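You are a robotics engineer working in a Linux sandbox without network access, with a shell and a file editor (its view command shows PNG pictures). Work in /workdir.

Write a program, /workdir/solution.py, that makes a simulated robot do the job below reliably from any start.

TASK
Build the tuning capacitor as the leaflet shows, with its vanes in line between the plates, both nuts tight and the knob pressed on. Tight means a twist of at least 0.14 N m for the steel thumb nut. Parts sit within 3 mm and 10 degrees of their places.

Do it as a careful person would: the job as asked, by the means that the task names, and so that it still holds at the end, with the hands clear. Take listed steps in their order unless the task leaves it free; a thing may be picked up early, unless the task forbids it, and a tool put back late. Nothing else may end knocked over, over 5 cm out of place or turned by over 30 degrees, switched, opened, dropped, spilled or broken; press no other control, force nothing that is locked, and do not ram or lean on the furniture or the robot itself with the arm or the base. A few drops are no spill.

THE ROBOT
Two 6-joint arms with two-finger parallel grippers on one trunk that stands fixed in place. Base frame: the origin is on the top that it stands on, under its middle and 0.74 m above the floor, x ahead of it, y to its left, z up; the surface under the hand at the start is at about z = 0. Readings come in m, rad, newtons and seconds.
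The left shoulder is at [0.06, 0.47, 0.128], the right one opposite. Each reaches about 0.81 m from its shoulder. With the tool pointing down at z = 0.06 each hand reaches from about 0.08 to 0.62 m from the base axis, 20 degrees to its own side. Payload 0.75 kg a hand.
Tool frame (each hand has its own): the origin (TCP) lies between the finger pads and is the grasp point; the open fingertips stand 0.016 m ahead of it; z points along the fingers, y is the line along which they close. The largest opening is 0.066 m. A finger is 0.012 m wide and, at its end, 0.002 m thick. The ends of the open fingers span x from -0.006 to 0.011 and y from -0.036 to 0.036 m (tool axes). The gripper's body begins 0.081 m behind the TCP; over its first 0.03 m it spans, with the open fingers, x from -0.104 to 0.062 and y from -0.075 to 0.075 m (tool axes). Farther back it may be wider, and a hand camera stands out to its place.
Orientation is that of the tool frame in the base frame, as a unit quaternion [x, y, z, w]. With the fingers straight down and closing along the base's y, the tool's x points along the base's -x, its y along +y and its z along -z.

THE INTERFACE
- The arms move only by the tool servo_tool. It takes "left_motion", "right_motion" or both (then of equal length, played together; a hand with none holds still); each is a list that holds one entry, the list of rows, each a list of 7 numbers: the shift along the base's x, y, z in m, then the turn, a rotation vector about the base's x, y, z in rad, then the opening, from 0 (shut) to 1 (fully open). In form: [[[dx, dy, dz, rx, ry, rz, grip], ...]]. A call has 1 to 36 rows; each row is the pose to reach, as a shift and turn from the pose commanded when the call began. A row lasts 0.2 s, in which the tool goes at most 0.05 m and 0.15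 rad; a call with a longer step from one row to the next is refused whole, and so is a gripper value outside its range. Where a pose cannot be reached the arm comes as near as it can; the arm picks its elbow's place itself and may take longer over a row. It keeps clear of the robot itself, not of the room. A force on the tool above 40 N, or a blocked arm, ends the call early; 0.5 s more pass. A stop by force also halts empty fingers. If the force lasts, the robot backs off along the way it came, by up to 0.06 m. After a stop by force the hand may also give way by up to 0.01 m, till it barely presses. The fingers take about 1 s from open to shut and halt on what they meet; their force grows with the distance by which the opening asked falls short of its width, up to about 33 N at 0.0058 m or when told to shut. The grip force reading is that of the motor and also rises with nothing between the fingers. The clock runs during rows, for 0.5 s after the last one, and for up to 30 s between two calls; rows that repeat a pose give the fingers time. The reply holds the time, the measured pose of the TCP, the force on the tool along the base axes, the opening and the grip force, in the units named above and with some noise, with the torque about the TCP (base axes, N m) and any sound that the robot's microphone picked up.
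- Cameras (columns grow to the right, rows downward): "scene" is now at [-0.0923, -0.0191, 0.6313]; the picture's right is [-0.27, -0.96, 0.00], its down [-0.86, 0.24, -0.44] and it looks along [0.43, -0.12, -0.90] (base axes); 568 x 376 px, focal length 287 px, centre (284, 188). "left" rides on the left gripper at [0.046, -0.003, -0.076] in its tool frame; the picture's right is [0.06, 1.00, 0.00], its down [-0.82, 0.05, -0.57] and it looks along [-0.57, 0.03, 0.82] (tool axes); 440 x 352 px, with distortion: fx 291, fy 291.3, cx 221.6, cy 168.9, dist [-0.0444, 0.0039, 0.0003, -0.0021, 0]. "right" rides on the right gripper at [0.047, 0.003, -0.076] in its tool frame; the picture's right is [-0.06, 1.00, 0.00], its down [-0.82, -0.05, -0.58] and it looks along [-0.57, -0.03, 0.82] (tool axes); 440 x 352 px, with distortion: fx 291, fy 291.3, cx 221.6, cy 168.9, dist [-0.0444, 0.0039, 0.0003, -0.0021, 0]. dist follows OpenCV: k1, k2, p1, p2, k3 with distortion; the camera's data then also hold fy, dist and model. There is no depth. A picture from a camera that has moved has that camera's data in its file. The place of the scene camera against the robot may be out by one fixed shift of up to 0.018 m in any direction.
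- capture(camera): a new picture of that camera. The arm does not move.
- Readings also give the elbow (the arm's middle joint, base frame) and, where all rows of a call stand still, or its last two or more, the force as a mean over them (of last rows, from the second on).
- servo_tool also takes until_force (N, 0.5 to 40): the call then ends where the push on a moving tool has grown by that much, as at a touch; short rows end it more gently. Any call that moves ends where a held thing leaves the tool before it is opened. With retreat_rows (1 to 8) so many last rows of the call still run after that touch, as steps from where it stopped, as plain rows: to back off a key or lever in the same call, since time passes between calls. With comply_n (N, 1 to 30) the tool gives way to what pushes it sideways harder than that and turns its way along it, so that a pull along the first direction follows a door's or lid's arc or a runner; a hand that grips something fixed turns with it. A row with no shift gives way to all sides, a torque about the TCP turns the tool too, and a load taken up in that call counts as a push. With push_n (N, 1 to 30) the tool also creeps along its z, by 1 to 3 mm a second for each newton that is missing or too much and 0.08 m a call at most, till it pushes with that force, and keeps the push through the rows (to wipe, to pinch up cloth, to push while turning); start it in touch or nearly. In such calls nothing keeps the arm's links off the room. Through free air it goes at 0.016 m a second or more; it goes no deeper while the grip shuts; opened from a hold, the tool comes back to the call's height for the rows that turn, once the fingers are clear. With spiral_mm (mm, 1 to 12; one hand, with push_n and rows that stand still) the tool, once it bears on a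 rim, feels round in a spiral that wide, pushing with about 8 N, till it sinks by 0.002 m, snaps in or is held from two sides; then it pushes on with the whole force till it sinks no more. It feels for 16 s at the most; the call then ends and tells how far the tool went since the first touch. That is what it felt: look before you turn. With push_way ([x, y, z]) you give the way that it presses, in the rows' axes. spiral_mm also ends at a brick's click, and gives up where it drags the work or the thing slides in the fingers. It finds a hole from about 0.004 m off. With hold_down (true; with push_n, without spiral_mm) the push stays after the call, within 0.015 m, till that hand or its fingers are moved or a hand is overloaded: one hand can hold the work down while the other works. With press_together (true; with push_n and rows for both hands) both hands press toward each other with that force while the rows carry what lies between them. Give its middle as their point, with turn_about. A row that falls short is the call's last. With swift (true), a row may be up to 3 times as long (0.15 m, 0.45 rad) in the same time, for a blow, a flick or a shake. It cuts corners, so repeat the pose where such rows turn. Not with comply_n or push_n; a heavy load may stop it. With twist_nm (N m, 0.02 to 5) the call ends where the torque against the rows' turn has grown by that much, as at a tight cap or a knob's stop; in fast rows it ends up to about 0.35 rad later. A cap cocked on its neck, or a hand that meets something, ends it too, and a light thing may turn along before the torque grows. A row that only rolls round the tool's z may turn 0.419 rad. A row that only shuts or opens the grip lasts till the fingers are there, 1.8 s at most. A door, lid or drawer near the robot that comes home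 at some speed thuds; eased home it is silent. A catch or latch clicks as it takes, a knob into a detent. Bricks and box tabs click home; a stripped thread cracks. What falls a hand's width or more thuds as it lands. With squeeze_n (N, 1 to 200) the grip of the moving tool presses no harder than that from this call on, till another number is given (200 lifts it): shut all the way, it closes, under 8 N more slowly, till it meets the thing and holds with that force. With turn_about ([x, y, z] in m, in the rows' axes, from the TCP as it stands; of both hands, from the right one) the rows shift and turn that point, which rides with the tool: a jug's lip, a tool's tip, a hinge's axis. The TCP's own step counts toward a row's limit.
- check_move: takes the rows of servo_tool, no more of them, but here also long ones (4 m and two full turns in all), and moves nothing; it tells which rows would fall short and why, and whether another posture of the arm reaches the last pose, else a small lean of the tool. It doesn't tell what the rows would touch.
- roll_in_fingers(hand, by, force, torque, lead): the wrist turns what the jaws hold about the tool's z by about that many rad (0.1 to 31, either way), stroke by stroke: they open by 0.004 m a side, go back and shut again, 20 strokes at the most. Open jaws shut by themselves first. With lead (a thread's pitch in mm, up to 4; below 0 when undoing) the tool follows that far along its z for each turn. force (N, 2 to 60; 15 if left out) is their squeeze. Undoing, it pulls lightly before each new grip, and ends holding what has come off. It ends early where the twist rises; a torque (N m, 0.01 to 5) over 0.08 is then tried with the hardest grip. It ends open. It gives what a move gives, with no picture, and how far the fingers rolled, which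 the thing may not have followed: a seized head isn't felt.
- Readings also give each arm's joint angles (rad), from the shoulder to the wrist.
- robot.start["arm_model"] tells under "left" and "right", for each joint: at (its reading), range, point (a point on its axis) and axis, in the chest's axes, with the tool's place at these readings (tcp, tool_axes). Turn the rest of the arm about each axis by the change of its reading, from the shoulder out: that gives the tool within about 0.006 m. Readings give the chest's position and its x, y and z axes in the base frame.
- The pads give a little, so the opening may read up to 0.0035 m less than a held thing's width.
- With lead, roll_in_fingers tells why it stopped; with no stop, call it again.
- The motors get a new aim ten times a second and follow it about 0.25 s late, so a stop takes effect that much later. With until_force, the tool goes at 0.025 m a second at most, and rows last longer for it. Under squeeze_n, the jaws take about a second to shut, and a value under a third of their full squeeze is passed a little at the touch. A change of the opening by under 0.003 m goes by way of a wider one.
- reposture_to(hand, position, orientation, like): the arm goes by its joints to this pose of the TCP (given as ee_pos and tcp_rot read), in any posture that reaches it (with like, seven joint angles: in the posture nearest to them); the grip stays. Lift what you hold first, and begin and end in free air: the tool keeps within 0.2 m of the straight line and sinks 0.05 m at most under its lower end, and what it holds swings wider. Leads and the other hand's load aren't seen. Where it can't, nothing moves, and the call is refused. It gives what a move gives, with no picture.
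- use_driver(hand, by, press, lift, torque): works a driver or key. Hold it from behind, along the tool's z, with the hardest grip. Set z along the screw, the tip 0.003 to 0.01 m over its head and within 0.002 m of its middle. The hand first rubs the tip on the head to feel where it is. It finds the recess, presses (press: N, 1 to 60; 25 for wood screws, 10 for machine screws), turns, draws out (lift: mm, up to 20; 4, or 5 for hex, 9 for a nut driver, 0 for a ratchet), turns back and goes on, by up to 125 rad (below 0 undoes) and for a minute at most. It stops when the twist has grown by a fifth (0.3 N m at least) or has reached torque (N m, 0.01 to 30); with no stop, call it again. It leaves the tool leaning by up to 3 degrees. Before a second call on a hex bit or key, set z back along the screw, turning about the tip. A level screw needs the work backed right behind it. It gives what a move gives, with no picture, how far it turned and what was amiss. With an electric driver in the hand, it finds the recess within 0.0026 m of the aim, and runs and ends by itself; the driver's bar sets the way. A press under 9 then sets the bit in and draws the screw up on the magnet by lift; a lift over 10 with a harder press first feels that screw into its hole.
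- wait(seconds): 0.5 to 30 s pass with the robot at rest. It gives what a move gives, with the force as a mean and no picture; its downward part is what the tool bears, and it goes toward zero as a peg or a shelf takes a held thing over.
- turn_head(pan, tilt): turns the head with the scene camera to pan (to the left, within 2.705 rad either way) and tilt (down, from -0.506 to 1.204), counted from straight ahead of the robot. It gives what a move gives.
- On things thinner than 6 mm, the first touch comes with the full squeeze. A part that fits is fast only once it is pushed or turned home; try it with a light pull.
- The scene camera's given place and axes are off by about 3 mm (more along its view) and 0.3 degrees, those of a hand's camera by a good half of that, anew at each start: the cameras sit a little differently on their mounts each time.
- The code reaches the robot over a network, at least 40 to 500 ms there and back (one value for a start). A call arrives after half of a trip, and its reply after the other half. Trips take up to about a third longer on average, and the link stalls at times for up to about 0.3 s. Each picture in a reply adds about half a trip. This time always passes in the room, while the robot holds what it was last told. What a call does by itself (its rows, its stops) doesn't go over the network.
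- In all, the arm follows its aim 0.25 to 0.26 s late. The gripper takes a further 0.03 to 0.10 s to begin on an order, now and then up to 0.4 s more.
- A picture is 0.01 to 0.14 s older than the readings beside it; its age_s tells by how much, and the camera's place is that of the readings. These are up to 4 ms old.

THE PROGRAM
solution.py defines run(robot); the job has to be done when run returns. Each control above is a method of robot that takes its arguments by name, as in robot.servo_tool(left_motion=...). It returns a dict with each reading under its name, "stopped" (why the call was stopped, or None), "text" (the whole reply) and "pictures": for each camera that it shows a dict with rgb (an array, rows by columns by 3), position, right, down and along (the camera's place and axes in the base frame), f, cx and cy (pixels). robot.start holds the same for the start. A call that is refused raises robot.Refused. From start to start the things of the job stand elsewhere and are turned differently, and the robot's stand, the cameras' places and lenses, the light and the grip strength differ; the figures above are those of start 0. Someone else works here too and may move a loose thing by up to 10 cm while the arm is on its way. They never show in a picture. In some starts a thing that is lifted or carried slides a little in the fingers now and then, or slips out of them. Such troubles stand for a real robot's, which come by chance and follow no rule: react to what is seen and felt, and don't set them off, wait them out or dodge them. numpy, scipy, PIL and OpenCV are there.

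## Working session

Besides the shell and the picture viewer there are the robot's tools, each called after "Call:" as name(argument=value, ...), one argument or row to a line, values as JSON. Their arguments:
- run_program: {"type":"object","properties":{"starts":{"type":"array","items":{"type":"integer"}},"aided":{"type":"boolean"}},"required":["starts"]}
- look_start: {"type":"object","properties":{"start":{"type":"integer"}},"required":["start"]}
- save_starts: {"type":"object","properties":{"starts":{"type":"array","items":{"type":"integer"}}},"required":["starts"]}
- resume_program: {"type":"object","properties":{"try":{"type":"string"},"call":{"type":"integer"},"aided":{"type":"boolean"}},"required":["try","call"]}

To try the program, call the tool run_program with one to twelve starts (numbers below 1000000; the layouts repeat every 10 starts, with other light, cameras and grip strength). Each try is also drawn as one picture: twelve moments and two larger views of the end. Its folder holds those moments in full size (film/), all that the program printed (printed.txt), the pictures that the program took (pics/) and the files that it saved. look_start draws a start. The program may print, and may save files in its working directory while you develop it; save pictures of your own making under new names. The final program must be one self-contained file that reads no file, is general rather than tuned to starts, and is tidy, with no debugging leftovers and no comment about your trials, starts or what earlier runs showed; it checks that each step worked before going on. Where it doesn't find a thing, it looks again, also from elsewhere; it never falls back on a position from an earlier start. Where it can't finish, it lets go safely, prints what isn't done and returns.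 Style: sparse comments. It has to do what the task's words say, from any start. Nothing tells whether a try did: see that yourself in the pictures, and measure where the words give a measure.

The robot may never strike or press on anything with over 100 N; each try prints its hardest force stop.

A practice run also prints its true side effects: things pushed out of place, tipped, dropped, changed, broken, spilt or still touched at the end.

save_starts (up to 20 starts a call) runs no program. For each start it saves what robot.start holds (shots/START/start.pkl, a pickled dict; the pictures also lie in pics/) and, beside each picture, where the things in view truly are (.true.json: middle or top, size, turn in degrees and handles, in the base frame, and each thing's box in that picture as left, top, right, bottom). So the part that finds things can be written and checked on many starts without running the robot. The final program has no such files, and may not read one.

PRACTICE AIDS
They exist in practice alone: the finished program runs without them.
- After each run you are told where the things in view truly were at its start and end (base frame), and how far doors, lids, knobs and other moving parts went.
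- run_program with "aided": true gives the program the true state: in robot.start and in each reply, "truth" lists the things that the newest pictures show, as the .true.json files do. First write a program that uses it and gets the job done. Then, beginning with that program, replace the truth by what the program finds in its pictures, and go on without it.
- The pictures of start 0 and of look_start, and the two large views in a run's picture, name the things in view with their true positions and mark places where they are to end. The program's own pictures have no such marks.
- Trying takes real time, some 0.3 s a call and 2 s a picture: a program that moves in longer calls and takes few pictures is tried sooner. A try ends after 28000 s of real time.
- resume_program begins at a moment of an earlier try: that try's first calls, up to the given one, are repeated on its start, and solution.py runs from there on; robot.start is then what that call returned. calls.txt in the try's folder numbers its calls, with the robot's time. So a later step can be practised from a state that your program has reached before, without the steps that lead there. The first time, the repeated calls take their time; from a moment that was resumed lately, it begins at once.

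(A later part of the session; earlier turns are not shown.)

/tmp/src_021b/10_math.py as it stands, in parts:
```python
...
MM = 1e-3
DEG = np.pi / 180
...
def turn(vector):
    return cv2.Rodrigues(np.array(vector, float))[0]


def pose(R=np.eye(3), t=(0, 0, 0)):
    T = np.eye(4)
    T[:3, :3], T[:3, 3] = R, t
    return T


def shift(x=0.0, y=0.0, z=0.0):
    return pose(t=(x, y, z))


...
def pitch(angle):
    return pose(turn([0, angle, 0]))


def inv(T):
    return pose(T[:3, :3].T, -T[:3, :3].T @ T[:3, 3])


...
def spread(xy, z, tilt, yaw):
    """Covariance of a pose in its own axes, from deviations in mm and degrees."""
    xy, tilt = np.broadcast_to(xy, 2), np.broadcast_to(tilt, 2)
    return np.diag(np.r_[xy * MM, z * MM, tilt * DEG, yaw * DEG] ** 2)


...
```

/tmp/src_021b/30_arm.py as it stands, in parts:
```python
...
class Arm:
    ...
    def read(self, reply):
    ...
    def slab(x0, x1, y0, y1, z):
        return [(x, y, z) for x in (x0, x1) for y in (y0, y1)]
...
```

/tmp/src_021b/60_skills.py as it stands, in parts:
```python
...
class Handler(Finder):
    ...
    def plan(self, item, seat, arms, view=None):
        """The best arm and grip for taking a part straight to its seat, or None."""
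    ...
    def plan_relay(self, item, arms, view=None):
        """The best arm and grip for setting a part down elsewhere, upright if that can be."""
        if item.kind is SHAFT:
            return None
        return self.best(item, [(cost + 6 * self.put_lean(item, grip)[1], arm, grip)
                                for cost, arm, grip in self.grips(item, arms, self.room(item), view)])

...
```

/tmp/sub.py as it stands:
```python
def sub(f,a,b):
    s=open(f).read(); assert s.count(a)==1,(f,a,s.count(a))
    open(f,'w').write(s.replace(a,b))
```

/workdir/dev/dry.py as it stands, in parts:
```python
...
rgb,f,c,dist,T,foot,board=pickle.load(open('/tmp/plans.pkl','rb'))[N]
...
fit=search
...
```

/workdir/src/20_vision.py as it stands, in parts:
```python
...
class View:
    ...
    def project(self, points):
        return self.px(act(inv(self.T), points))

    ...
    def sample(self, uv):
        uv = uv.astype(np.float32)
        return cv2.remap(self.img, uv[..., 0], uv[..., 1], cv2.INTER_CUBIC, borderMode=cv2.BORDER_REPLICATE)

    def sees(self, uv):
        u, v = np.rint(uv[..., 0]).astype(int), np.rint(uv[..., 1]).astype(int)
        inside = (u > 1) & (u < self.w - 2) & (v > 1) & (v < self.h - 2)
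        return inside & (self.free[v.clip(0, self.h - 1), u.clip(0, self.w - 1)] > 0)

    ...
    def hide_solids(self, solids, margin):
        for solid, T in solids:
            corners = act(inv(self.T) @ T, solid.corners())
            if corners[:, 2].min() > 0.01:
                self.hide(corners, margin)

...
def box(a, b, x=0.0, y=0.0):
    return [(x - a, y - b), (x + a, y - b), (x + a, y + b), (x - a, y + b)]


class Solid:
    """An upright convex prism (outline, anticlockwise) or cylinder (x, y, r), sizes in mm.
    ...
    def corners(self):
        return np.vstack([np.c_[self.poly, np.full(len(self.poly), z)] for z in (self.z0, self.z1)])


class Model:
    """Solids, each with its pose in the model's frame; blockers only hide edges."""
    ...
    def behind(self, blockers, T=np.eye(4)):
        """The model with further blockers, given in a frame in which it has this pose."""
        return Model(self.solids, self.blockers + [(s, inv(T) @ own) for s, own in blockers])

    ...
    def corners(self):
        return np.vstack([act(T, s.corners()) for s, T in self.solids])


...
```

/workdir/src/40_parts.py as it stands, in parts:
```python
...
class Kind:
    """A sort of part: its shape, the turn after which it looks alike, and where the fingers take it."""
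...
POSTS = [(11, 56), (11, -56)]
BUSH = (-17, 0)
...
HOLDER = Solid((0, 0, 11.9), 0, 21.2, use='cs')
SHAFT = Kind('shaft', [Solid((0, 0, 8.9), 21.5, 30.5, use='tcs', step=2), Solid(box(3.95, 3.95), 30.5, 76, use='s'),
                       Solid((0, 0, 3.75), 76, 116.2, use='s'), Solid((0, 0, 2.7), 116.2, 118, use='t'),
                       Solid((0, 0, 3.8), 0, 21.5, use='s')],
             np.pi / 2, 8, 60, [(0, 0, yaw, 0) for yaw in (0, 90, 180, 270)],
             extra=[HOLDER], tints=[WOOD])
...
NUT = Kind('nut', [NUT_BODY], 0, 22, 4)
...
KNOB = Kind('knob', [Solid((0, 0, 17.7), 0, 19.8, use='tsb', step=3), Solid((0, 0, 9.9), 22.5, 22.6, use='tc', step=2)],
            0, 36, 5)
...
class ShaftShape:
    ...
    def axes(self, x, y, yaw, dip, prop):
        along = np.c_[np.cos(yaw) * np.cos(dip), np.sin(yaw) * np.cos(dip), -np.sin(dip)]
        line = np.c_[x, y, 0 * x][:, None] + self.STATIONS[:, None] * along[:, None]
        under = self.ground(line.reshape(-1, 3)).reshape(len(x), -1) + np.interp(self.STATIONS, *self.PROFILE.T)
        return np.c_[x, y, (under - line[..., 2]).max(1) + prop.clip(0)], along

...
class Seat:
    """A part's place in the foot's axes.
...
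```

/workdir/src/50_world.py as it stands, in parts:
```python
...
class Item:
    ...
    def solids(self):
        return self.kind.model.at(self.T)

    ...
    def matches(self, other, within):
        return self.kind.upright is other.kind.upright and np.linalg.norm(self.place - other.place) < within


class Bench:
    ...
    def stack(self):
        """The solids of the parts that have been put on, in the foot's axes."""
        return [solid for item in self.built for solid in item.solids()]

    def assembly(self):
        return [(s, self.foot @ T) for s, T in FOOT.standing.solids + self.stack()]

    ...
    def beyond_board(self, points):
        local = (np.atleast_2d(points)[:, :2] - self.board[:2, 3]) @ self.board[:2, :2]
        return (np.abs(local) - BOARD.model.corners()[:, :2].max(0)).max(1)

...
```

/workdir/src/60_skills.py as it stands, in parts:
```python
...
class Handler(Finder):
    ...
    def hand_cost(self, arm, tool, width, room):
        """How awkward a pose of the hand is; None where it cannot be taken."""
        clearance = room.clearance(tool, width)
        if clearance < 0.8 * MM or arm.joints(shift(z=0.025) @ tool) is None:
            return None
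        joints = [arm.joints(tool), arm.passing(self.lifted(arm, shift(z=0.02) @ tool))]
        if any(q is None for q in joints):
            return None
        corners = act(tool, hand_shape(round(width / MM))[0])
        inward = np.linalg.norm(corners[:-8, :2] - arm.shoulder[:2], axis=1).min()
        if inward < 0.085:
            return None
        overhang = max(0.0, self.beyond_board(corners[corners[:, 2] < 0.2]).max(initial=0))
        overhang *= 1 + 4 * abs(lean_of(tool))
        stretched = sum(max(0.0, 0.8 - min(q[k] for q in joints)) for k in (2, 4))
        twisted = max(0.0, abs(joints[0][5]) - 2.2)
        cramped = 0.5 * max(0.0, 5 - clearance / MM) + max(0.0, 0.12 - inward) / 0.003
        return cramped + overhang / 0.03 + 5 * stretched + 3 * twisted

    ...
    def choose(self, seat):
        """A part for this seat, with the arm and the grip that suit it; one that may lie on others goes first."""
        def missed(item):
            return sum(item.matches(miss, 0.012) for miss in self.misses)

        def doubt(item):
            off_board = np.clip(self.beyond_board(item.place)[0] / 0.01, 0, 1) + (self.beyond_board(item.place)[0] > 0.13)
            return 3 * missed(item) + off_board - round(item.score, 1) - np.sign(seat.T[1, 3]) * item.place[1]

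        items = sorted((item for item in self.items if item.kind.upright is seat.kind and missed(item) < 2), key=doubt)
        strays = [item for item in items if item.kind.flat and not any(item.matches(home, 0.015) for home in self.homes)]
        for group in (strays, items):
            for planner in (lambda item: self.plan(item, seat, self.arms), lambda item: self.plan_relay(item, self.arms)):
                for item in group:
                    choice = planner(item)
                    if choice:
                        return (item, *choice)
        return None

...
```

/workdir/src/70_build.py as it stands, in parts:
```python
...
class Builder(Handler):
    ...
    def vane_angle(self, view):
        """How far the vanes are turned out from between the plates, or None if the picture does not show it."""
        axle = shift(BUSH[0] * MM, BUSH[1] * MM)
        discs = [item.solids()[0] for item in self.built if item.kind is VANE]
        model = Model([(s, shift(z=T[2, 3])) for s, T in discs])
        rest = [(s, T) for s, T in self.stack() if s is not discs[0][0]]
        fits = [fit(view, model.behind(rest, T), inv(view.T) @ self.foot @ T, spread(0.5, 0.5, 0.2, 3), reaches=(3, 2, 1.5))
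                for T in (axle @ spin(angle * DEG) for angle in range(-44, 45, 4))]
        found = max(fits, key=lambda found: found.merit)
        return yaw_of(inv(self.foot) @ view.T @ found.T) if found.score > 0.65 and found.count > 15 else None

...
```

```bash
cd /workdir; sed -n '826,851p;856,875p;905,923p' runs/021_start54/printed.txt | sed 's/  */ /g' | cut -c1-150; sed -n '/class Arm/,$p' src/30_arm.py
```

```text
[1081 1745s] jaws 30.8 force 0.1
[1082 1749s] roll -4.99 -> q6 -2.494 aim -2.500 M [-0.18 -0.03 0.02] F [2.7 6.5 1.8] w 30.8 [ 196.34 -123.15 130.6 ]
[1083 1749s] cal v285 False 1.00 n21 cost 0.2 top moved [-0.25 -1.69 0. ] 
[1083 1749s] INSPECT v285 0.60 n63 [ 0.7 0.36 1.71 8.19 24.12 0.01]
[1085 1752s] settle n=2 miss 0.66 dz 1.2
[1086 1753s] jaws 21.0 force 19.8
[1087 1754s] bear 3 z 133.2 F [-1.9 -4.1 0.4]
[1088 1757s] !! servo_tool stopped in row 6 (right hand): the torque grew by the amount asked; the commanded pose is now the measured one []
[1088 1757s] roll 4.99 -> q6 -1.721 aim -1.721 M [ 0.33 -0.05 -0.13] F [-1.2 -2.2 -0.2] w 19.5 [ 196.72 -123.13 133.13]
[1089 1759s] bear 3 z 133.1 F [2. 2.2 5. ]
[1090 1760s] roll 0.04 -> q6 -1.714 aim -1.686 M [-0.07 -0.12 0.19] F [-1.4 -1.4 2.2] w 19.5 [ 196.82 -123.34 133.05]
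[1091 1761s] roll 0.04 -> q6 -1.679 aim -1.651 M [-0.04 0.05 0.13] F [-0.1 -1.9 1.9] w 19.5 [ 196.81 -123.32 133.06]
[1092 1762s] roll 0.04 -> q6 -1.639 aim -1.616 M [ 0. -0.01 0.18] F [ 0.2 -1.6 1.9] w 19.6 [ 196.85 -123.36 133.06]
[1093 1763s] roll 0.04 -> q6 -1.613 aim -1.581 M [ 0.02 -0.05 0.25] F [-1.2 -2.6 2.1] w 19.6 [ 196.85 -123.43 133.05]
[1094 1765s] roll 0.04 -> q6 -1.574 aim -1.546 M [ 0.07 -0.07 0.22] F [-1.3 -2.6 1.7] w 20.0 [ 196.95 -123.47 133.06]
[1095 1766s] roll 0.04 -> q6 -1.541 aim -1.511 M [-0.29 0.09 0.21] F [1.9 3.6 5.3] w 20.1 [ 197.14 -123.56 133.06]
[1096 1767s] roll 0.04 -> q6 -1.501 aim -1.476 M [ 0.1 -0.09 0.19] F [ 0. -2.2 2.1] w 19.8 [ 197.38 -123.73 133.05]
[1097 1768s] roll 0.04 -> q6 -1.468 aim -1.441 M [-0.22 0.15 0.18] F [2.5 3.9 5. ] w 20.0 [ 197.49 -123.81 133.05]
[1098 1770s] roll 0.04 -> q6 -1.431 aim -1.406 M [-0.14 0.09 0.16] F [2.9 3.2 5. ] w 20.1 [ 197.79 -124.02 132.98]
[1099 1771s] roll 0.04 -> q6 -1.393 aim -1.371 M [-0.09 0.09 0.15] F [ 1.7 -0.3 5.5] w 20.2 [ 198.09 -124.23 132.9 ]
[1100 1772s] roll 0.04 -> q6 -1.358 aim -1.336 M [0.14 0.01 0.13] F [ 0.8 -0.8 2.4] w 20.2 [ 198.35 -124.41 132.95]
[1101 1773s] roll 0.04 -> q6 -1.321 aim -1.301 M [ 0.27 -0.05 0.14] F [-0.7 -6.2 -0.2] w 20.2 [ 198.58 -124.62 132.93]
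[1102 1774s] roll 0.04 -> q6 -1.281 aim -1.266 M [0.16 0.01 0.16] F [-0.1 -5.7 0.9] w 19.8 [ 199.12 -125.13 132.93]
[1103 1775s] roll 0.04 -> q6 -1.250 aim -1.231 M [ 0.27 -0.09 0.03] F [-0.9 -5.6 0.9] w 19.5 [ 199.09 -125.54 132.94]
[1103 1775s] NOTE tighten 0.16666666666666666 friction 0.060 twist 0.030
[1104 1777s] bear 0 z 132.9 F [ 0.4 -1.9 0.8]
[1108 1782s] settle n=1 miss 0.21 dz 1.4
[1109 1783s] jaws 19.7 force 19.7
[1110 1785s] bear 3 z 132.8 F [-1.7 0.4 3.3]
[1111 1786s] !! servo_tool stopped in row 3 (right hand): the torque grew by the amount asked; the commanded pose is now the measured one []
[1111 1786s] roll 5.02 -> q6 -2.354 aim -2.354 M [ 0.1 0.04 -0.09] F [ 0.9 -0.6 -1.3] w 19.7 [ 197.62 -121.48 132.77]
[1112 1788s] bear 3 z 132.8 F [1. 1.5 7.7]
[1113 1789s] roll 0.04 -> q6 -2.349 aim -2.319 M [-0.36 0.16 0.14] F [2.1 5.1 8.8] w 19.6 [ 197.62 -121.49 132.71]
[1114 1790s] roll 0.04 -> q6 -2.314 aim -2.284 M [-0.39 0.2 0.19] F [1.6 4. 8.4] w 19.7 [ 197.58 -121.64 132.78]
[1115 1791s] roll 0.04 -> q6 -2.281 aim -2.249 M [-0.35 0.21 0.16] F [2.4 4.5 8.3] w 19.7 [ 197.58 -121.64 132.67]
[1116 1793s] roll 0.04 -> q6 -2.248 aim -2.214 M [-0.18 -0.02 0.22] F [-0.1 1.8 7.1] w 19.8 [ 198.04 -121.69 132.6 ]
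[1117 1794s] roll 0.04 -> q6 -2.203 aim -2.179 M [-0.4 0.2 0.15] F [3.5 5.7 9. ] w 19.7 [ 198.51 -121.84 132.67]
[1118 1795s] roll 0.04 -> q6 -2.168 aim -2.144 M [-0.25 0.13 0.17] F [3.4 4.8 5.9] w 20.3 [ 198.59 -121.65 132.62]
[1119 1796s] roll 0.04 -> q6 -2.140 aim -2.109 M [-0.31 0.01 0.22] F [1.9 3.8 7.1] w 20.4 [ 198.89 -121.73 132.63]
[1120 1797s] roll 0.04 -> q6 -2.101 aim -2.074 M [ 0.4 -0.06 0.16] F [ 0.4 -2.5 1.4] w 20.4 [ 199.27 -121.77 132.67]
[1121 1798s] roll 0.04 -> q6 -2.066 aim -2.039 M [-0.37 -0.02 0.13] F [3.8 4.8 7.5] w 20.0 [ 199.95 -121.78 132.45]
[1122 1800s] roll 0.04 -> q6 -2.035 aim -2.004 M [ 0.51 -0.17 0.24] F [ 1.1 -4.6 1.2] w 19.8 [ 199.89 -122.09 132.54]
[1123 1801s] roll 0.04 -> q6 -1.997 aim -1.969 M [-0.17 -0.01 0.12] F [4.1 3.7 5.6] w 19.3 [ 200.45 -122.36 132.48]
[1124 1802s] roll 0.04 -> q6 -1.957 aim -1.934 M [-0.12 0.07 0.04] F [3. 1.3 7.4] w 18.7 [ 200.78 -122.72 132.43]
[1124 1802s] NOTE tighten 0.13 friction 0.060 twist 0.040
[1125 1804s] bear 0 z 132.4 F [-0.5 -1.3 0. ]
[1153 1837s] settle n=2 miss 0.51 dz -0.1
[1154 1838s] jaws 20.5 force 20.1
[1155 1839s] bear 3 z 132.5 F [1.4 4.6 4.6]
[1156 1841s] !! servo_tool stopped in row 4 (right hand): the torque grew by the amount asked; the commanded pose is now the measured one []
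[1156 1841s] roll 5.00 -> q6 -2.236 aim -2.236 M [ 0.25 -0.19 0.01] F [-1.5 -3.9 0.4] w 19.9 [ 197.11 -121.91 132.41]
[1157 1842s] bear 3 z 132.4 F [0.6 2.2 1.6]
[1158 1843s] roll 0.04 -> q6 -2.225 aim -2.201 M [-0.11 0.02 0.24] F [0.8 2.3 1.5] w 19.7 [ 197.24 -122.01 132.41]
[1159 1845s] roll 0.04 -> q6 -2.189 aim -2.166 M [-0.1 0.07 0.2 ] F [1.1 2. 1.6] w 19.8 [ 197.22 -122.27 132.21]
[1160 1846s] roll 0.04 -> q6 -2.157 aim -2.131 M [-0.2 0.06 0.21] F [2. 2. 1.3] w 19.9 [ 197.26 -122.2 132.18]
[1161 1847s] roll 0.04 -> q6 -2.119 aim -2.096 M [-0.11 0.02 0.24] F [1. 2.6 0.8] w 20.4 [ 197.59 -122.3 132.19]
[1162 1848s] roll 0.04 -> q6 -2.080 aim -2.061 M [-0.03 0.05 0.17] F [2. 2.7 1.7] w 20.5 [ 197.67 -122.39 132.31]
[1163 1849s] roll 0.04 -> q6 -2.044 aim -2.026 M [0.17 0.02 0.19] F [ 1.4 -2. -0.4] w 20.2 [ 197.85 -122.44 132.32]
[1164 1851s] roll 0.04 -> q6 -2.007 aim -1.991 M [-0.19 0.12 0.18] F [2.4 3.1 2.1] w 20.2 [ 198.24 -122.31 132.23]
[1165 1852s] roll 0.04 -> q6 -1.969 aim -1.956 M [-0.11 0.13 0.11] F [4.1 2.9 2.7] w 20.2 [ 198.69 -122.47 132.24]
[1166 1853s] roll 0.04 -> q6 -1.930 aim -1.921 M [-0.16 0.11 0.15] F [2.8 3. 2.5] w 19.9 [ 199.25 -122.76 132.29]
[1167 1854s] roll 0.04 -> q6 -1.895 aim -1.886 M [ 0.14 -0.24 0.13] F [2.8 1.8 2.2] w 19.5 [ 199.9 -123.11 132.27]
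[1168 1855s] roll 0.04 -> q6 -1.859 aim -1.851 M [-0.12 0.12 0.07] F [5. 4.9 3.5] w 19.4 [ 200.21 -123.15 132.36]
[1168 1855s] NOTE tighten 0.15666666666666668 friction 0.060 twist 0.070
[1169 1857s] bear 0 z 132.4 F [1.6 0.3 0.1]
class Arm:
    """One arm: its calibration, its camera, and moves that make up for the joints' friction."""

    def __init__(self, robot, side):
        self.robot, self.side = robot, side
        start = robot.start
        self.chain = Chain(start['arm_model'][side], pose(np.array(start['chest axes']).T, start['chest position']))
        self.shoulder = self.chain.points[1]
        self.take_over(start)
        self.grip = 1.0
        self.held = None
        self.balance = np.ones(3, np.float32)
        self.nominal = inv(self.chain.tip) @ View(start['pictures'][side]).T
        self.mount, self.looks = self.nominal, 0
        self.hand = inv(self.nominal)
        self.errors = np.zeros(15)

    def read(self, reply):
        q = np.array(reply[self.side + '_joint angles'])[JOINTS]
        T, J = self.chain.jacobian(q)
        miss = np.array(reply[self.side + '_ee_pos']) - T[:3, 3]
        self.q = q + np.linalg.solve(9 * J[:3].T @ J[:3] + np.eye(6), 9 * J[:3].T @ miss)
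        self.strain = self.chain.strain(self.q, reply[self.side + '_wrist_force'], reply[self.side + '_torque'])
        self.width, self.squeeze = reply[self.side + '_grip_width'], reply[self.side + '_gripper_force']
        self.push, self.twist = reply[self.side + '_wrist_force'][2], reply[self.side + '_torque'][2]
        self.reply = reply

    def take_over(self, reply):
        """Goes on from wherever a call of the robot's own has left the arm."""
        self.read(reply)
        self.aim = self.q + self.strain

    def bend(self, q, errors):
        """Joint offsets and sag under the arm's weight."""
        lever = self.chain.jacobian(q)[1][2]
        return errors[:6] + np.array([0, errors[6], errors[7], 0, errors[8], 0]) * lever

    def camera(self, q=None, errors=None):
        q, errors = self.q if q is None else q, self.errors if errors is None else errors
        return self.chain.forward(q + self.bend(q, errors)) @ exp6(errors[9:]) @ self.mount

    def tool(self, q=None):
        return self.camera(q) @ self.hand

    def solve(self, tool, near=None):
        """Readings at which the tool truly has this pose, or None."""
        flange = tool @ inv(exp6(self.errors[9:]) @ self.mount @ self.hand)
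        if near is None:
            away = tool[:3, 3] - self.shoulder
            heading = np.arctan2(away[1], away[0]) * np.sign(self.chain.axes[0, 2])
            roll = (np.arctan2(away[1], away[0]) - yaw_of(tool @ DOWN)) * np.sign(self.chain.axes[0, 2])
            seed = [heading, 0.3, 1.6, 0, 1.3, wrap(roll)]
        q = self.chain.inverse(flange, seed if near is None else near)
        if q is None:
            return None
        q = q - self.bend(q - self.errors[:6], self.errors)
        if near is None:
            q[5] = wrap(q[5])
        low, high = self.chain.limits.T
        return q if np.all((q > low + 0.05) & (q < high - 0.05)) and q[2] > 0.35 and q[4] > 0.45 else None

    def swing(self, q):
        """How far the elbow stands out sideways beyond the room that the robot is sure to have."""
        return abs(self.chain.links(q)[2][2, 1]) - abs(self.shoulder[1]) - ELBOW_ROOM

    def joints(self, tool):
        q = self.solve(tool)
        return None if q is None or self.swing(q) > 0 else q

    def passing(self, tool, near=None):
        """Readings for this pose, or for one farther from the shoulder where the elbow would swing out."""
        q, outward = self.solve(tool, near), unit((tool[:3, 3] - self.shoulder) * [1, 1, 0])
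        for _ in range(8):
            if q is None or self.swing(q) < 0.5 * MM:
                break
            tool = shift(*outward * self.swing(q)) @ tool
            q = self.solve(tool, q)
        return q

    def rows(self, aims):
        origin, rows, last = self.chain.command(self.aim), [], np.zeros(3)
        for aim in aims:
            way = gap(origin, self.chain.command(aim))
            last = min(way[3:], way[3:] - 2 * np.pi * unit(way[3:]), key=lambda r: np.linalg.norm(r - last))
            rows.append([*way[:3].tolist(), *last.tolist(), float(self.grip)])
        return rows

    def spaced(self, aims):
        """The aims, with more between them where a step is too long for one row."""
        poses, spaced = [self.chain.command(aim) for aim in [self.aim] + aims], []
        for last, aim, way in zip([self.aim] + aims, aims, map(gap, poses, poses[1:])):
            count = int(max(np.linalg.norm(way[:3]) / 0.046, np.linalg.norm(way[3:]) / 0.142)) + 1
            spaced += list(np.linspace(last, aim, count + 1)[1:])
        return spaced

    def play(self, rows, aim, **options):
        self.read(self.robot.servo_tool(**{self.side + '_motion': [rows]}, **options))
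        self.aim = aim
        if self.reply['stopped']:
            self.take_over(self.reply)
        return not self.reply['stopped']

    @property
    def wrist(self):
        return self.q[5] * self.chain.handed

    def roll(self, angle, step=0.4, **options):
        """Turns the tool about its z with the last joint alone."""
        axis = self.chain.command(self.aim)[:3, 2]
        angles = np.linspace(0, angle, int(abs(angle) / step) + 2)[1:]
        rows = [[0.0, 0.0, 0.0, *(axis * a).tolist(), float(self.grip)] for a in [*angles, angle, angle]]
        return self.play(rows, self.aim + [0, 0, 0, 0, 0, angle * self.chain.handed], **options)

    def bear(self, force):
        """Presses down with about this force, and with none sideways."""
        aim = self.q - GIVE * force * self.chain.jacobian(self.q)[1][2]
        return self.play(self.rows([self.aim + t * (aim - self.aim) for t in (0.33, 0.67, 1, 1, 1)]), aim)

    def follow(self, path, grip=None, rest=0, contact=False, **options):
        """Plays a path of joint readings, each aim set beyond its joint's friction."""
        self.grip = self.grip if grip is None else float(np.clip(grip / FULL_OPEN, 0, 1))
        before, last, lead, aims = self.q, self.q, np.zeros(6), []
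        for q in path:
            moving = np.abs(q - last) > np.where(lead == 0, 0.5 * SCATTER, np.where((q - last) * lead > 0, 0, SCATTER))
            lead = np.where(moving, np.sign(q - last) * FRICTION, lead)
            aims = aims or [before + lead]
            last = np.where(moving, q, last)
            aims.append(last + lead)
        aims = aims or [self.aim if contact else before]
        aims = self.spaced(aims) + aims[-1:] * rest
        for first in range(0, len(aims), 36):
            chunk = aims[first:first + 36]
            if not self.play(self.rows(chunk), chunk[-1], **options):
                return False
        if not contact and np.abs(self.q - last).max() > 0.08:
            self.take_over(self.reply)
            return False
        if contact and path and self.push < 9:
            self.aim = self.aim + 0.35 * (GIVE > 0) * (self.q + self.strain - self.aim).clip(-0.01, 0.01)
        if not contact:
            sliding = (lead != 0) & ((GIVE == 0) | (self.strain * lead > 0.6 * lead ** 2))
            late = np.where(sliding, self.q - last, (GIVE > 0) * (self.q + self.strain - self.aim))
            usual = late.clip(-3 * SCATTER, 3 * SCATTER)
            trust = min(0.9, 0.3 + np.linalg.norm((last - before)[:5]))
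            self.aim = self.aim + trust * usual + 0.8 * (late - usual)
        return True

    def can(self, path):
        """Whether the robot would follow this path without falling short."""
        picks = np.linspace(0, len(path) - 1, min(len(path), 30)).round().astype(int)
        rows = self.rows([path[i] for i in picks])
        return 'short' not in self.robot.check_move(**{self.side + '_motion': [rows]})['text']

    def line(self, goal, speed=0.2, start=None):
        """Joint path along which the tool goes straight to the goal and eases in."""
        start = self.q if start is None else start
        here = self.tool(start)
        way = gap(here, goal)
        end = self.passing(goal, start if np.linalg.norm(way[3:]) < 0.5 and np.linalg.norm(way[:3]) < 0.1 else None)
        if end is None:
            raise Trouble(f'the {self.side} arm cannot reach {goal[:3, 3].round(3)}')
        rows = max(np.linalg.norm(way[:3]) / min(0.032, 0.2 * speed), np.linalg.norm(way[3:]) / 0.11,
                   np.abs(end - start).max() / 0.11)
        steps = np.r_[0.5, np.ones(int(rows)), 0.5, 0.25] if rows > 0.6 else np.array([0.7, 0.3])
        path = []
        for t in np.cumsum(steps) / steps.sum():
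            guess = start + t * (end - start)
            q = self.passing(pose(self.tool(guess)[:3, :3], here[:3, 3] + t * way[:3]), guess)
            path.append(guess if q is None else q)
        if np.abs(np.diff([start] + path, axis=0)).max() > 0.4:
            raise Trouble(f'the {self.side} arm has no smooth way to {goal[:3, 3].round(3)}')
        return path

    def route(self, goals, speed=0.2):
        path = []
        for goal in goals:
            path += self.line(goal, speed, path[-1] if path else None)
        return path

    def move(self, *goals, speed=0.2, **options):
        return self.follow(self.route(goals, speed), **options)

    def miss(self, goal, points):
        """The largest sideways miss among these points of the tool."""
        return np.linalg.norm((act(self.tool(), points) - act(goal, points))[:, :2], axis=1).max()

    def settle(self, goal, points, within, tries=5):
        for _ in range(tries):
            if self.miss(goal, points) < within and abs(self.tool()[2, 3] - goal[2, 3]) < 1.5 * MM:
                break
            self.move(goal, speed=0.06)

    def jaws(self, width, **options):
        self.follow([], grip=width, contact=True, **options)

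    def look(self):
        view = View(self.robot.capture(camera=self.side)['pictures'][self.side])
        view.arm, view.width, view.balance = self, self.width, self.balance
        self.looks += 1
        change = log6(inv(self.nominal) @ inv(self.chain.forward(self.q)) @ view.T)
        if np.abs(change).max() < 4e-3:
            self.nominal = self.nominal @ exp6(change / self.looks)
        q = self.chain.inverse(view.T @ inv(self.nominal), self.q)
        view.q = self.q = self.q if q is None else q
        view.T = self.camera(view.q)
        for hull in Fingers(self.width).hulls():
            view.hide(act(self.hand, hull), 3)
        return view

    def find_fingers(self, view):
        view.free[:] = 1
        view.maps = None
        trials = [shift(x * MM, 0, z * MM) for x in range(-8, 9, 4) for z in range(-9, 10, 3)]
        found = search(view, Fingers(view.width), inv(self.nominal), spread(2.5, 3, 0.15, 0.15), 24, trials, 10)
        if found.score > 0.8:
            self.hand, self.mount = found.T, inv(found.T)
        return found.score > 0.8


def hand_hulls(width):
    """Convex pieces of the hand, in the tool's axes."""
    def slab(x0, x1, y0, y1, z):
        return [(x, y, z) for x in (x0, x1) for y in (y0, y1)]
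    h = width / 2 / MM
    finger = np.array(slab(-3.5, 8, h, h + 2.2, 16.5) + slab(-28, 24, h + 5, h + 27, -42)
                      + slab(-30, 28, h + 6, h + 29, -58) + slab(-23, 20, h + 6, h + 29, -80))
    boxes = [(-28, 24, 78, -77, -110), (20, 62, 9, -73, -96), (-40, 30, 36, -86, -200), (-116, -40, 33, -95, -150)]
    pieces = [finger, finger * [1, -1, 1]] + [slab(a, b, -y, y, z0) + slab(a, b, -y, y, z1) for a, b, y, z0, z1 in boxes]
    return [np.array(p) * MM for p in pieces]


@lru_cache(maxsize=None)
def hand_shape(millimetres):
    hulls = hand_hulls(millimetres * MM)
    return np.vstack(hulls), [np.unique(ConvexHull(h).equations.round(6), axis=0) for h in hulls]


class Room:
    """Known obstacles, as solids with their poses."""

    def __init__(self, solids):
        self.solids = [(s, inv(T)) for s, T in solids]
        self.cloud = np.vstack([act(T, s.cloud) for s, T in solids])
        self.known = {}

    def clearance(self, tool, width):
        corners, pieces = hand_shape(round(width / MM))
        corners = act(tool, corners)
        least = min(0.03, corners[:, 2].min())
        for s, back in self.solids:
            least = min(least, (act(back, corners) @ s.normals.T - s.offsets).max(1).min())
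        cloud = act(inv(tool), self.cloud[self.cloud[:, 2] > corners[:, 2].min() - 0.03])
        cloud = cloud[np.linalg.norm(cloud[:, :2], axis=1) < 0.2]
        for planes in pieces if len(cloud) else ():
            least = min(least, (cloud @ planes[:, :3].T + planes[:, 3]).max(1).min())
        return least
```

```bash
cd /workdir; grep -E "survey|truth|STEP (7|8|11|12|14|15)|sighted|approach|seek" runs/021_start59/printed.txt | awk '/STEP 7/,0' | sed -E 's/(plate|vane|nut|knob|shaft|end)\([^)]*\) ?//g; s/np.float[0-9]*|array//g; s/  */ /g' | cut -c1-260 | head -48
```

```text
[367 570s] STEP 7 sleeve
[371 577s] sighted v117 sleeve(299,-232,8,0.86)
[374 579s] approach v118 right [ 300. -233.77 9. ] ('sleeve', (0.79), ([ 299.6 , -232.8 , 8.02]), 0)
[382 593s] survey v120 end sleeve(366,-262,9,0.90) sleeve(301,-163,9,0.90) sleeve(35,-240,0,0.90) sleeve(39,-177,0,0.90) sleeve(37,-136,0,0.90) 
[382 593s] truth sleeve(42,-137,7|-159,0) sleeve(371,-263,16|45,0) sleeve(306,-164,16|-154,0) sleeve(-28,-111,7|-7,0) sleeve(201,-120,48|69,0) 
[386 629s] sighted v121 sleeve(302,-162,8,0.92)
[389 631s] approach v122 right [ 301.85 -163.38 9. ] ('sleeve', (0.81), ([ 302.68, -162.85, 8.5 ]), 0)
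[423 672s] STEP 8 sleeve
[427 681s] sighted v133 sleeve(367,-261,8,0.90)
[430 684s] approach v134 right [ 366.37 -262.88 9. ] ('sleeve', (0.83), ([ 367.67, -261.79, 8.35]), 0)
[470 742s] sighted v145 
[473 745s] approach v146 left [246.19 143.9 23.2 ] ('plate', (1.0), ([249.21, 145.41, 18.01]), 0)
[514 794s] sighted v158 
[517 797s] approach v159 right [ 261.25 -301.02 9.17] ('vane', 1, ([ 263.9 , -300.72, 9.31]), 0)
[550 833s] STEP 11 sleeve
[554 839s] sighted v171 sleeve(36,-136,0,0.86)
[557 841s] approach v172 right [ 37.67 -136.21 0. ] ('sleeve', (0.86), ([ 37.1 , -136.3 , -1.02]), 0)
[589 882s] STEP 12 sleeve
[593 887s] sighted v183 sleeve(35,-242,0,0.88) lying sleeve(43,-253,0,0.52)
[596 890s] approach v184 right [ 35.47 -240.66 0. ] ('sleeve', (0.85), ([ 35.94, -241.89, -0.93]), 0)
[635 944s] sighted v195 
[638 947s] approach v196 left [328.37 145.16 19.09] ('plate', (1.0), ([329.35, 145.51, 17.75]), 0)
[667 981s] STEP 14 sleeve
[672 993s] sighted v206 sleeve(39,-179,0,0.97) lying sleeve(43,-166,0,0.58)
[675 995s] approach v207 right [ 39.69 -177.84 0. ] ('sleeve', (0.9), ([ 39.39, -179.47, -0.59]), 0)
[705 1034s] STEP 15 sleeve
[707 1038s] survey v217 end 
[707 1038s] truth sleeve(202,-8,96|80,0) foot(191,-64,67|-90,0)
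[707 1038s] NOTE seek sleeve [187.18 -63.26]
[710 1056s] sighted v218
[710 1056s] NOTE seek sleeve [ 132.96 -129.15]
[713 1059s] sighted v219
[713 1059s] NOTE seek sleeve [132.96 2.85]
[717 1066s] sighted v220
[717 1066s] NOTE seek sleeve [ 252.96 -129.15]
[721 1073s] sighted v221
[721 1073s] NOTE seek sleeve [252.96 2.85]
[725 1081s] sighted v222
[725 1081s] NOTE seek sleeve [ 12.96 -129.15]
[729 1089s] sighted v223 sleeve(-31,-111,0,0.96) lying sleeve(-20,-104,0,0.51)
[733 1097s] sighted v224 sleeve(-32,-110,0,0.94)
[736 1100s] approach v225 right [ -31.79 -111.29 -0.7 ] ('sleeve', (0.83), ([ -32.37, -110.42, -1.05]), 0)
[768 1140s] sighted v235 end 
[771 1143s] approach v236 right [326.98 -62.8 19.41] ('end plate', (1.0), ([328.45, -63.68, 19.7 ]), 0)
[807 1186s] sighted v246 lying lying 
[810 1189s] approach v247 right [90.4 7.7 8.9] ('nut', (0.89), ([90.84, 6.25, 8.14]), 0)
[921 1418s] sighted v264 lying lying lying 
[924 1420s] approach v265 right [ 90.41 -52.51 8.82] ('nut', (0.98), ([ 90.14, -53.75, 7.62]), 0)
```

```bash
cd /workdir; sed -n '1,/class Arm/p' src/30_arm.py; awk 'length>120{print FILENAME":"FNR": "length": "$0}' src/*.py; cat dev/build.py; python3 - <<'E'
import ast,glob,collections,re
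s=''.join(open(f).read() for f in sorted(glob.glob('/workdir/src/*.py')))
t=ast.parse(s)
names=collections.Counter(re.findall(r'\w+',s))
for n in ast.walk(t):
    if isinstance(n,(ast.FunctionDef,ast.ClassDef)) and names[n.name]<2: print('unused def',n.name)
    if isinstance(n,ast.Name) and isinstance(n.ctx,ast.Store) and names[n.id]<2: print('unused name',n.id)
    if isinstance(n,ast.Attribute) and isinstance(n.ctx,ast.Store) and len(re.findall(r'\.'+n.attr+r'\b',s))<2: print('unused attr',n.attr)
    if isinstance(n,ast.FunctionDef):
        loads={m.id for m in ast.walk(n) if isinstance(m,ast.Name) and isinstance(m.ctx,ast.Load)}
        stores={m.id for m in ast.walk(n) if isinstance(m,ast.Name) and isinstance(m.ctx,ast.Store)}|{a.arg for a in n.args.args}
        u=stores-loads-{'_','self'}
        if u: print('unused local',n.name,u)
E
```

```text
# ---------------------------------------------------------------- arms

JOINTS = [0, 1, 3, 4, 5, 6]
FRICTION = np.array([2.2, 16.0, 6.3, 2.5, 3.6, 2.0]) * 1e-3
GIVE = np.array([0.0, 7.1, 3.1, 0.0, 10.0, 0.0]) * 1e-3
SCATTER = np.array([1.0, 2.0, 3.0, 1.5, 2.5, 1.5]) * 1e-3
FULL_OPEN = 0.066
ELBOW_ROOM = 0.112
TIPS = shift(2 * MM, 0, 16.5 * MM)


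class Chain:
    """Kinematics of one arm as its motors read it."""

    def __init__(self, model, chest):
        self.q0 = np.array(model['at'])[JOINTS]
        self.limits = np.array(model['range'])[JOINTS]
        self.points = act(chest, np.array(model['point'])[JOINTS])
        self.axes = unit(np.array(model['axis'])[JOINTS]) @ chest[:3, :3].T
        self.tip = chest @ pose(Rotation.from_matrix(np.array(model['tool_axes']).T).as_matrix(), model['tcp'])
        self.handed = np.sign(self.axes[5] @ self.tip[:3, 2])

    def links(self, q):
        R, t, axes, points = np.eye(3), np.zeros(3), [], []
        for axis, point, angle in zip(self.axes, self.points, q - self.q0):
            axes.append(R @ axis)
            points.append(R @ point + t)
            E = turn(axis * angle)
            R, t = R @ E, t + R @ (point - E @ point)
        return pose(R, t) @ self.tip, np.array(axes), np.array(points)

    def forward(self, q):
        return self.links(q)[0]

    def command(self, q):
        """The pose to ask for so that the joints sag to these readings."""
        _, axes, points = self.links(q)
        upper, whole, fore = (np.cross(points[k] - points[j], axes[j])[2] for j, k in ((1, 2), (1, 4), (2, 4)))
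        return self.forward(q - [0, 0.027 * whole + 0.028 * upper, 0.02 * fore, 0, 0, 0])

    def strain(self, q, force, torque):
        """How far the motors' aims lead their joints, for those joints whose torque tells it."""
        _, axes, points = self.links(q)
        return -GIVE * np.r_[np.cross(axes[:3], points[4] - points[:3]) @ np.add(force, [0, 0, 1.4]), axes[3:] @ torque]

    def jacobian(self, q):
        T, axes, points = self.links(q)
        return T, np.vstack([np.cross(axes, T[:3, 3] - points).T, axes.T])

    def inverse(self, goal, q):
        q = np.array(q, float)
        for _ in range(30):
            T, J = self.jacobian(q)
            miss = gap(T, goal)
            if np.abs(miss).max() < 1e-5:
                return q
            step = np.linalg.solve(J.T @ J + 1e-6 * np.eye(6), J.T @ miss)
            q += step * min(1, 0.5 / np.abs(step).max())
        return None


class Arm:
src/30_arm.py:291: 121:     pieces = [finger, finger * [1, -1, 1]] + [slab(a, b, -y, y, z0) + slab(a, b, -y, y, z1) for a, b, y, z0, z1 in boxes]
src/40_parts.py:41: 121: LEAFLET = Kind('leaflet', [(Solid(box(147, 210, 147), -12, 0, use='tc', step=10), shift(z=6 * MM) @ pitch(-60.2 * DEG))])
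src/40_parts.py:56: 122: VANE = Kind('vane', [Solid([(45.8 * np.sin(a), -45.8 * np.cos(a)) for a in np.linspace(0, np.pi, 25)], 0, 2, (), 'tc', 4),
src/40_parts.py:95: 122:     PROFILE = MM * np.array([(-66, 3.8), (-45, 3.8), (-44, 8.9), (-35, 8.9), (-34, 4.9), (10, 4.9), (11, 3.6), (51, 3.6)])
src/40_parts.py:144: 126:         middles = [np.r_[start[:2], start[2] + back, 0, 0] for start in tries[np.argsort(-merits)[:3]] for back in (0, np.pi)]
src/40_parts.py:181: 122:     return steps + [Seat(NUT, post, 99.2, [115], stop=105) for post in POSTS] + [Seat(KNOB, BUSH, 107, [124.5], stop=109)]
src/50_world.py:178: 124:     TIPPED = [pose(turn([a * DEG, b * DEG, 0])) for a, b in ((0, 0), (0, 11), (0, -11), (0, 22), (0, -22), (7, 0), (-7, 0))]
src/50_world.py:276: 121:         colours = np.vstack([view.sample(uv[None])[0][view.sees(uv)] for view in views for uv in [view.project(points)]])
src/50_world.py:385: 121:         view.hide_solids(self.assembly() + [(s, T) for s, T in self.fixtures if kind is not SHAFT or s is not HOLDER], 2)
src/60_skills.py:63: 121:         pad = [(x * MM, side * (half + y * MM), 0.0165) for x in range(-5, 11) for y in range(-2, 6) for side in (1, -1)]
src/60_skills.py:282: 122:             off_board = np.clip(self.beyond_board(item.place)[0] / 0.01, 0, 1) + (self.beyond_board(item.place)[0] > 0.13)
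src/60_skills.py:286: 121:         strays = [item for item in items if item.kind.flat and not any(item.matches(home, 0.015) for home in self.homes)]
src/60_skills.py:288: 122:             for planner in (lambda item: self.plan(item, seat, self.arms), lambda item: self.plan_relay(item, self.arms)):
src/70_build.py:232: 124:         fits = [fit(view, model.behind(rest, T), inv(view.T) @ self.foot @ T, spread(0.5, 0.5, 0.2, 3), reaches=(3, 2, 1.5))
import sys,glob
src=''.join(open(f).read() for f in sorted(glob.glob('/workdir/src/*.py')))
open('/workdir/dev/lib.py','w').write(src)
open('/workdir/solution.py','w').write(src+''.join('\n\n'+open(f).read() for f in sys.argv[1:]))
unused def run
unused local edges {'eye'}
```

```bash
cd /workdir; python3 - <<'E'
exec(open('/tmp/sub.py').read())
sub('src/30_arm.py','''    pieces = [finger, finger * [1, -1, 1]] + [slab(a, b, -y, y, z0) + slab(a, b, -y, y, z1) for a, b, y, z0, z1 in boxes]
    return [np.array(p) * MM for p in pieces]
''','''    body = [slab(a, b, -y, y, z0) + slab(a, b, -y, y, z1) for a, b, y, z0, z1 in boxes]
    return [np.array(piece) * MM for piece in [finger, finger * [1, -1, 1], *body]]
''')
sub('src/30_arm.py','''"""Convex pieces of the hand, in the tool's axes."""''','''"""Convex pieces of the hand, in the tool's axes; the last is the motor's box."""''')
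f='src/40_parts.py'
sub(f,"LEAFLET = Kind('leaflet', [(Solid(box(147, 210, 147), -12, 0, use='tc', step=10), shift(z=6 * MM) @ pitch(-60.2 * DEG))])",
"LEAFLET = Kind('leaflet', [(Solid(box(147, 210, 147), -12, 0, use='tc', step=10),\n                            shift(z=6 * MM) @ pitch(-60.2 * DEG))])")
sub(f,"""VANE = Kind('vane', [Solid([(45.8 * np.sin(a), -45.8 * np.cos(a)) for a in np.linspace(0, np.pi, 25)], 0, 2, (), 'tc', 4),
                     Solid((0, 0, 9.8), 2, 16, [box(4.4, 4.4)], 'tcsh', 2)], 2 * np.pi, 20, 5)""",
"""HALF_DISC = Solid([(45.8 * np.sin(a), -45.8 * np.cos(a)) for a in np.linspace(0, np.pi, 25)], 0, 2, (), 'tc', 4)
VANE = Kind('vane', [HALF_DISC, Solid((0, 0, 9.8), 2, 16, [box(4.4, 4.4)], 'tcsh', 2)], 2 * np.pi, 20, 5)""")
sub(f,"    PROFILE = MM * np.array([(-66, 3.8), (-45, 3.8), (-44, 8.9), (-35, 8.9), (-34, 4.9), (10, 4.9), (11, 3.6), (51, 3.6)])",
"    PROFILE = MM * np.array([(-66, 3.8), (-45, 3.8), (-44, 8.9), (-35, 8.9),\n                             (-34, 4.9), (10, 4.9), (11, 3.6), (51, 3.6)])")
sub(f,"        middles = [np.r_[start[:2], start[2] + back, 0, 0] for start in tries[np.argsort(-merits)[:3]] for back in (0, np.pi)]",
"        starts = tries[np.argsort(-merits)[:3]]\n        middles = [np.r_[start[:2], start[2] + back, 0, 0] for start in starts for back in (0, np.pi)]")
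sub(f,"    return steps + [Seat(NUT, post, 99.2, [115], stop=105) for post in POSTS] + [Seat(KNOB, BUSH, 107, [124.5], stop=109)]",
"    steps += [Seat(NUT, post, 99.2, [115], stop=105) for post in POSTS]\n    return steps + [Seat(KNOB, BUSH, 107, [124.5], stop=109)]")
f='src/50_world.py'
sub(f,"    TIPPED = [pose(turn([a * DEG, b * DEG, 0])) for a, b in ((0, 0), (0, 11), (0, -11), (0, 22), (0, -22), (7, 0), (-7, 0))]",
"    TIPPED = [pose(turn([a * DEG, b * DEG, 0]))\n              for a, b in ((0, 0), (0, 11), (0, -11), (0, 22), (0, -22), (7, 0), (-7, 0))]")
sub(f,"        colours = np.vstack([view.sample(uv[None])[0][view.sees(uv)] for view in views for uv in [view.project(points)]])",
"        pixels = [view.project(points) for view in views]\n        colours = np.vstack([view.sample(uv[None])[0][view.sees(uv)] for view, uv in zip(views, pixels)])")
sub(f,"        view.hide_solids(self.assembly() + [(s, T) for s, T in self.fixtures if kind is not SHAFT or s is not HOLDER], 2)",
"        fixtures = [(s, T) for s, T in self.fixtures if kind is not SHAFT or s is not HOLDER]\n        view.hide_solids(self.assembly() + fixtures, 2)")
f='src/60_skills.py'
sub(f,"        pad = [(x * MM, side * (half + y * MM), 0.0165) for x in range(-5, 11) for y in range(-2, 6) for side in (1, -1)]",
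"        pad = [(x * MM, side * (half + y * MM), 0.0165)\n               for x in range(-5, 11) for y in range(-2, 6) for side in (1, -1)]")
sub(f,"""            off_board = np.clip(self.beyond_board(item.place)[0] / 0.01, 0, 1) + (self.beyond_board(item.place)[0] > 0.13)
""","""            out = self.beyond_board(item.place)[0]
            off_board = np.clip(out / 0.01, 0, 1) + (out > 0.13)
""")
sub(f,"        strays = [item for item in items if item.kind.flat and not any(item.matches(home, 0.015) for home in self.homes)]",
"        strays = [item for item in items\n                  if item.kind.flat and not any(item.matches(home, 0.015) for home in self.homes)]")
sub(f,"""        for group in (strays, items):
            for planner in (lambda item: self.plan(item, seat, self.arms), lambda item: self.plan_relay(item, self.arms)):
                for item in group:
                    choice = planner(item)
""","""        for group in (strays, items):
            for direct in (True, False):
                for item in group:
                    choice = self.plan(item, seat, self.arms) if direct else self.plan_relay(item, self.arms)
""")
sub(f,"""        inward = np.linalg.norm(corners[:-8, :2] - arm.shoulder[:2], axis=1).min()
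""","""        without_motor = corners[:-8]
        inward = np.linalg.norm(without_motor[:, :2] - arm.shoulder[:2], axis=1).min()
""")
f='src/70_build.py'
sub(f,"""        discs = [item.solids()[0] for item in self.built if item.kind is VANE]
        model = Model([(s, shift(z=T[2, 3])) for s, T in discs])
        rest = [(s, T) for s, T in self.stack() if s is not discs[0][0]]
        fits = [fit(view, model.behind(rest, T), inv(view.T) @ self.foot @ T, spread(0.5, 0.5, 0.2, 3), reaches=(3, 2, 1.5))
""","""        model = Model([(s, shift(z=T[2, 3])) for s, T in self.stack() if s is HALF_DISC])
        rest, cov = [(s, T) for s, T in self.stack() if s is not HALF_DISC], spread(0.5, 0.5, 0.2, 3)
        fits = [fit(view, model.behind(rest, T), inv(view.T) @ self.foot @ T, cov, reaches=(3, 2, 1.5))
""")
E
awk 'length>120{print FILENAME":"FNR": "length": "$0}' src/*.py; cat dev/dry.py | head -70; (time HOOKS=1 python3 dev/dry.py 3) 2>&1 | tail -8 | cut -c1-200
```

```text
# planning-only dry run: ideal arms, vision answers from truth
exec(open('/workdir/dev/tools.py').read())
import json,time
N=int(sys.argv[1]); st=pickle.load(open('shots/%d/start.pkl'%N,'rb'))
things=json.load(open('shots/%d/pics/000_scene.true.json'%N))['things']
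class R:
    start=st
    class Refused(Exception): pass
    def capture(s,camera): return st
    def turn_head(s,**k): pass
TIME=[0]; WORST=[0]
def follow(self,path,grip=None,rest=0,contact=False,**o):
    if grip is not None: self.width=grip
    self.push=5
    for q in path: WORST[0]=max(WORST[0],self.swing(q))
    if len(path): self.q=self.aim=path[-1]
    TIME[0]+=0.2*(len(path)+rest+1)+0.9
    return True
Arm.follow=follow; Arm.can=lambda s,p:True
def jaws(self,w,**o):
    self.width=w if w else CUR[0].width-1.5e-3; TIME[0]+=2
Arm.jaws=jaws
def look(self):
    v=View(st['pictures'][self.side]); v.arm,v.width,v.q=self,self.width,self.q; v.T=self.camera(); v.img[:]=100; TIME[0]+=.6
    for hull in Fingers(self.width).hulls(): v.hide(act(self.hand,hull),3)
    return v
Arm.look=look
def roll(self,angle,*a,**k):
    stop='twist_nm' in k and np.random.rand()<.3; self.q=self.q+[0,0,0,0,0,angle*self.chain.handed*(.5 if stop else 1)]; self.twist=.05 if 'twist_nm' in k else .4; return not stop
Arm.roll=roll; Arm.bear=lambda s,f:True
h=Builder(R()); CUR=[None]
rgb,f,c,dist,T,foot,board=pickle.load(open('/tmp/plans.pkl','rb'))[N]
h.calibration=Calibration(h.arms,foot)
v=View(dict(rgb=rgb,f=f[0],fy=f[1],cx=c[0]+.5,cy=c[1]+.5,dist=dist,right=T[:3,0],down=T[:3,1],along=T[:3,2],position=T[:3,3])); h.plan_view=v; h.first_view=v
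h.find_furniture(v); h.survey(v); off=shift(*(foot[:2,3]-[.191,-.064]))
search=lambda view,model,prior,cov,*a,**k: Fit(prior,cov,.9,60,0)
fit=search
Calibration.update=lambda self,view,model,**k: (search(view,model,inv(view.T)@self.foot,np.eye(6)),True)[1]
C=spread(1,1,1,1); L=h.items
things+=json.load(open('shots/%d/pics/000_scene.true.json'%(N+10)))['things']
for t in things:
    if 'sleeve' in t['name']:
        x,y,z=t['centre']; T=off@shift(x,y,.009*(z>.012))@spin(t['yaw']*DEG+np.pi/2)
        i=min((i for i in L if i.kind.upright is SLEEVE),key=lambda i:apart(i.T,T))
        if apart(i.T,T)<.02:
            i.T=T
            if t['tilt']>45: i.kind=LYING[SLEEVE]
for i in L:
    if i.kind in (PLATE,END_PLATE): i.T=shift(*i.T[:2,3],.019)@spin(yaw_of(i.T))
h.items=L; h.homes=[Item(i.kind,i.T) for i in L]
_ap=Handler.approach
def ap(self,arm,item,grip):
    Finder.sighted=lambda s,v,k,c,r:[item]
    return _ap(self,arm,item,grip)
Handler.approach=ap
Finder.survey=lambda s,v=None: print('   SURVEY')
Finder.seek=lambda s,k,p: print('   SEEK')
_g=Handler.grasp
def g(self,arm,item,grip):
    T=item.T@grip; print('   grasp',arm.side,item.kind.name,item.T[:3,3]*1e3,'lean',round(lean_of(T)/DEG),'q',arm.joints(T),'clear %.1f'%(1e3*self.room(item).clearance(T,self.opening(item.kind)))); return _g(self,arm,item,grip)
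Handler.grasp=g
_sd=Handler.set_down
def sd(self,arm,tool): print('   set down',tool[:3,3]*1e3,arm.joints(tool)); _sd(self,arm,tool)
Handler.set_down=sd
_h=Builder.hover
def hv(self,arm,seat):
    r=_h(self,arm,seat); T=self.holding_at(arm,*r); print('   put end %.1f'%(r[1]*1e3),'q',arm.joints(T),'clear %.1f'%(1e3*self.room().clearance(T,seat.kind.width+.006))); return r
Builder.hover=hv
for a in h.arms: a.reply=st
ANG=iter([.1,.03,.01,0,0,0,0]); Builder.vane_angle=lambda s,v:(fit(v,VANE.model,np.eye(4),C),next(ANG))[1]
  File "/workdir/dev/dry.py", line 35, in <module>
    h.find_furniture(v); h.survey(v); off=shift(*(foot[:2,3]-[.191,-.064]))
    ^^^^^^^^^^^^^^^^
AttributeError: 'Builder' object has no attribute 'find_furniture'

real	0m0.509s
user	0m0.606s
sys	0m0.052s
```

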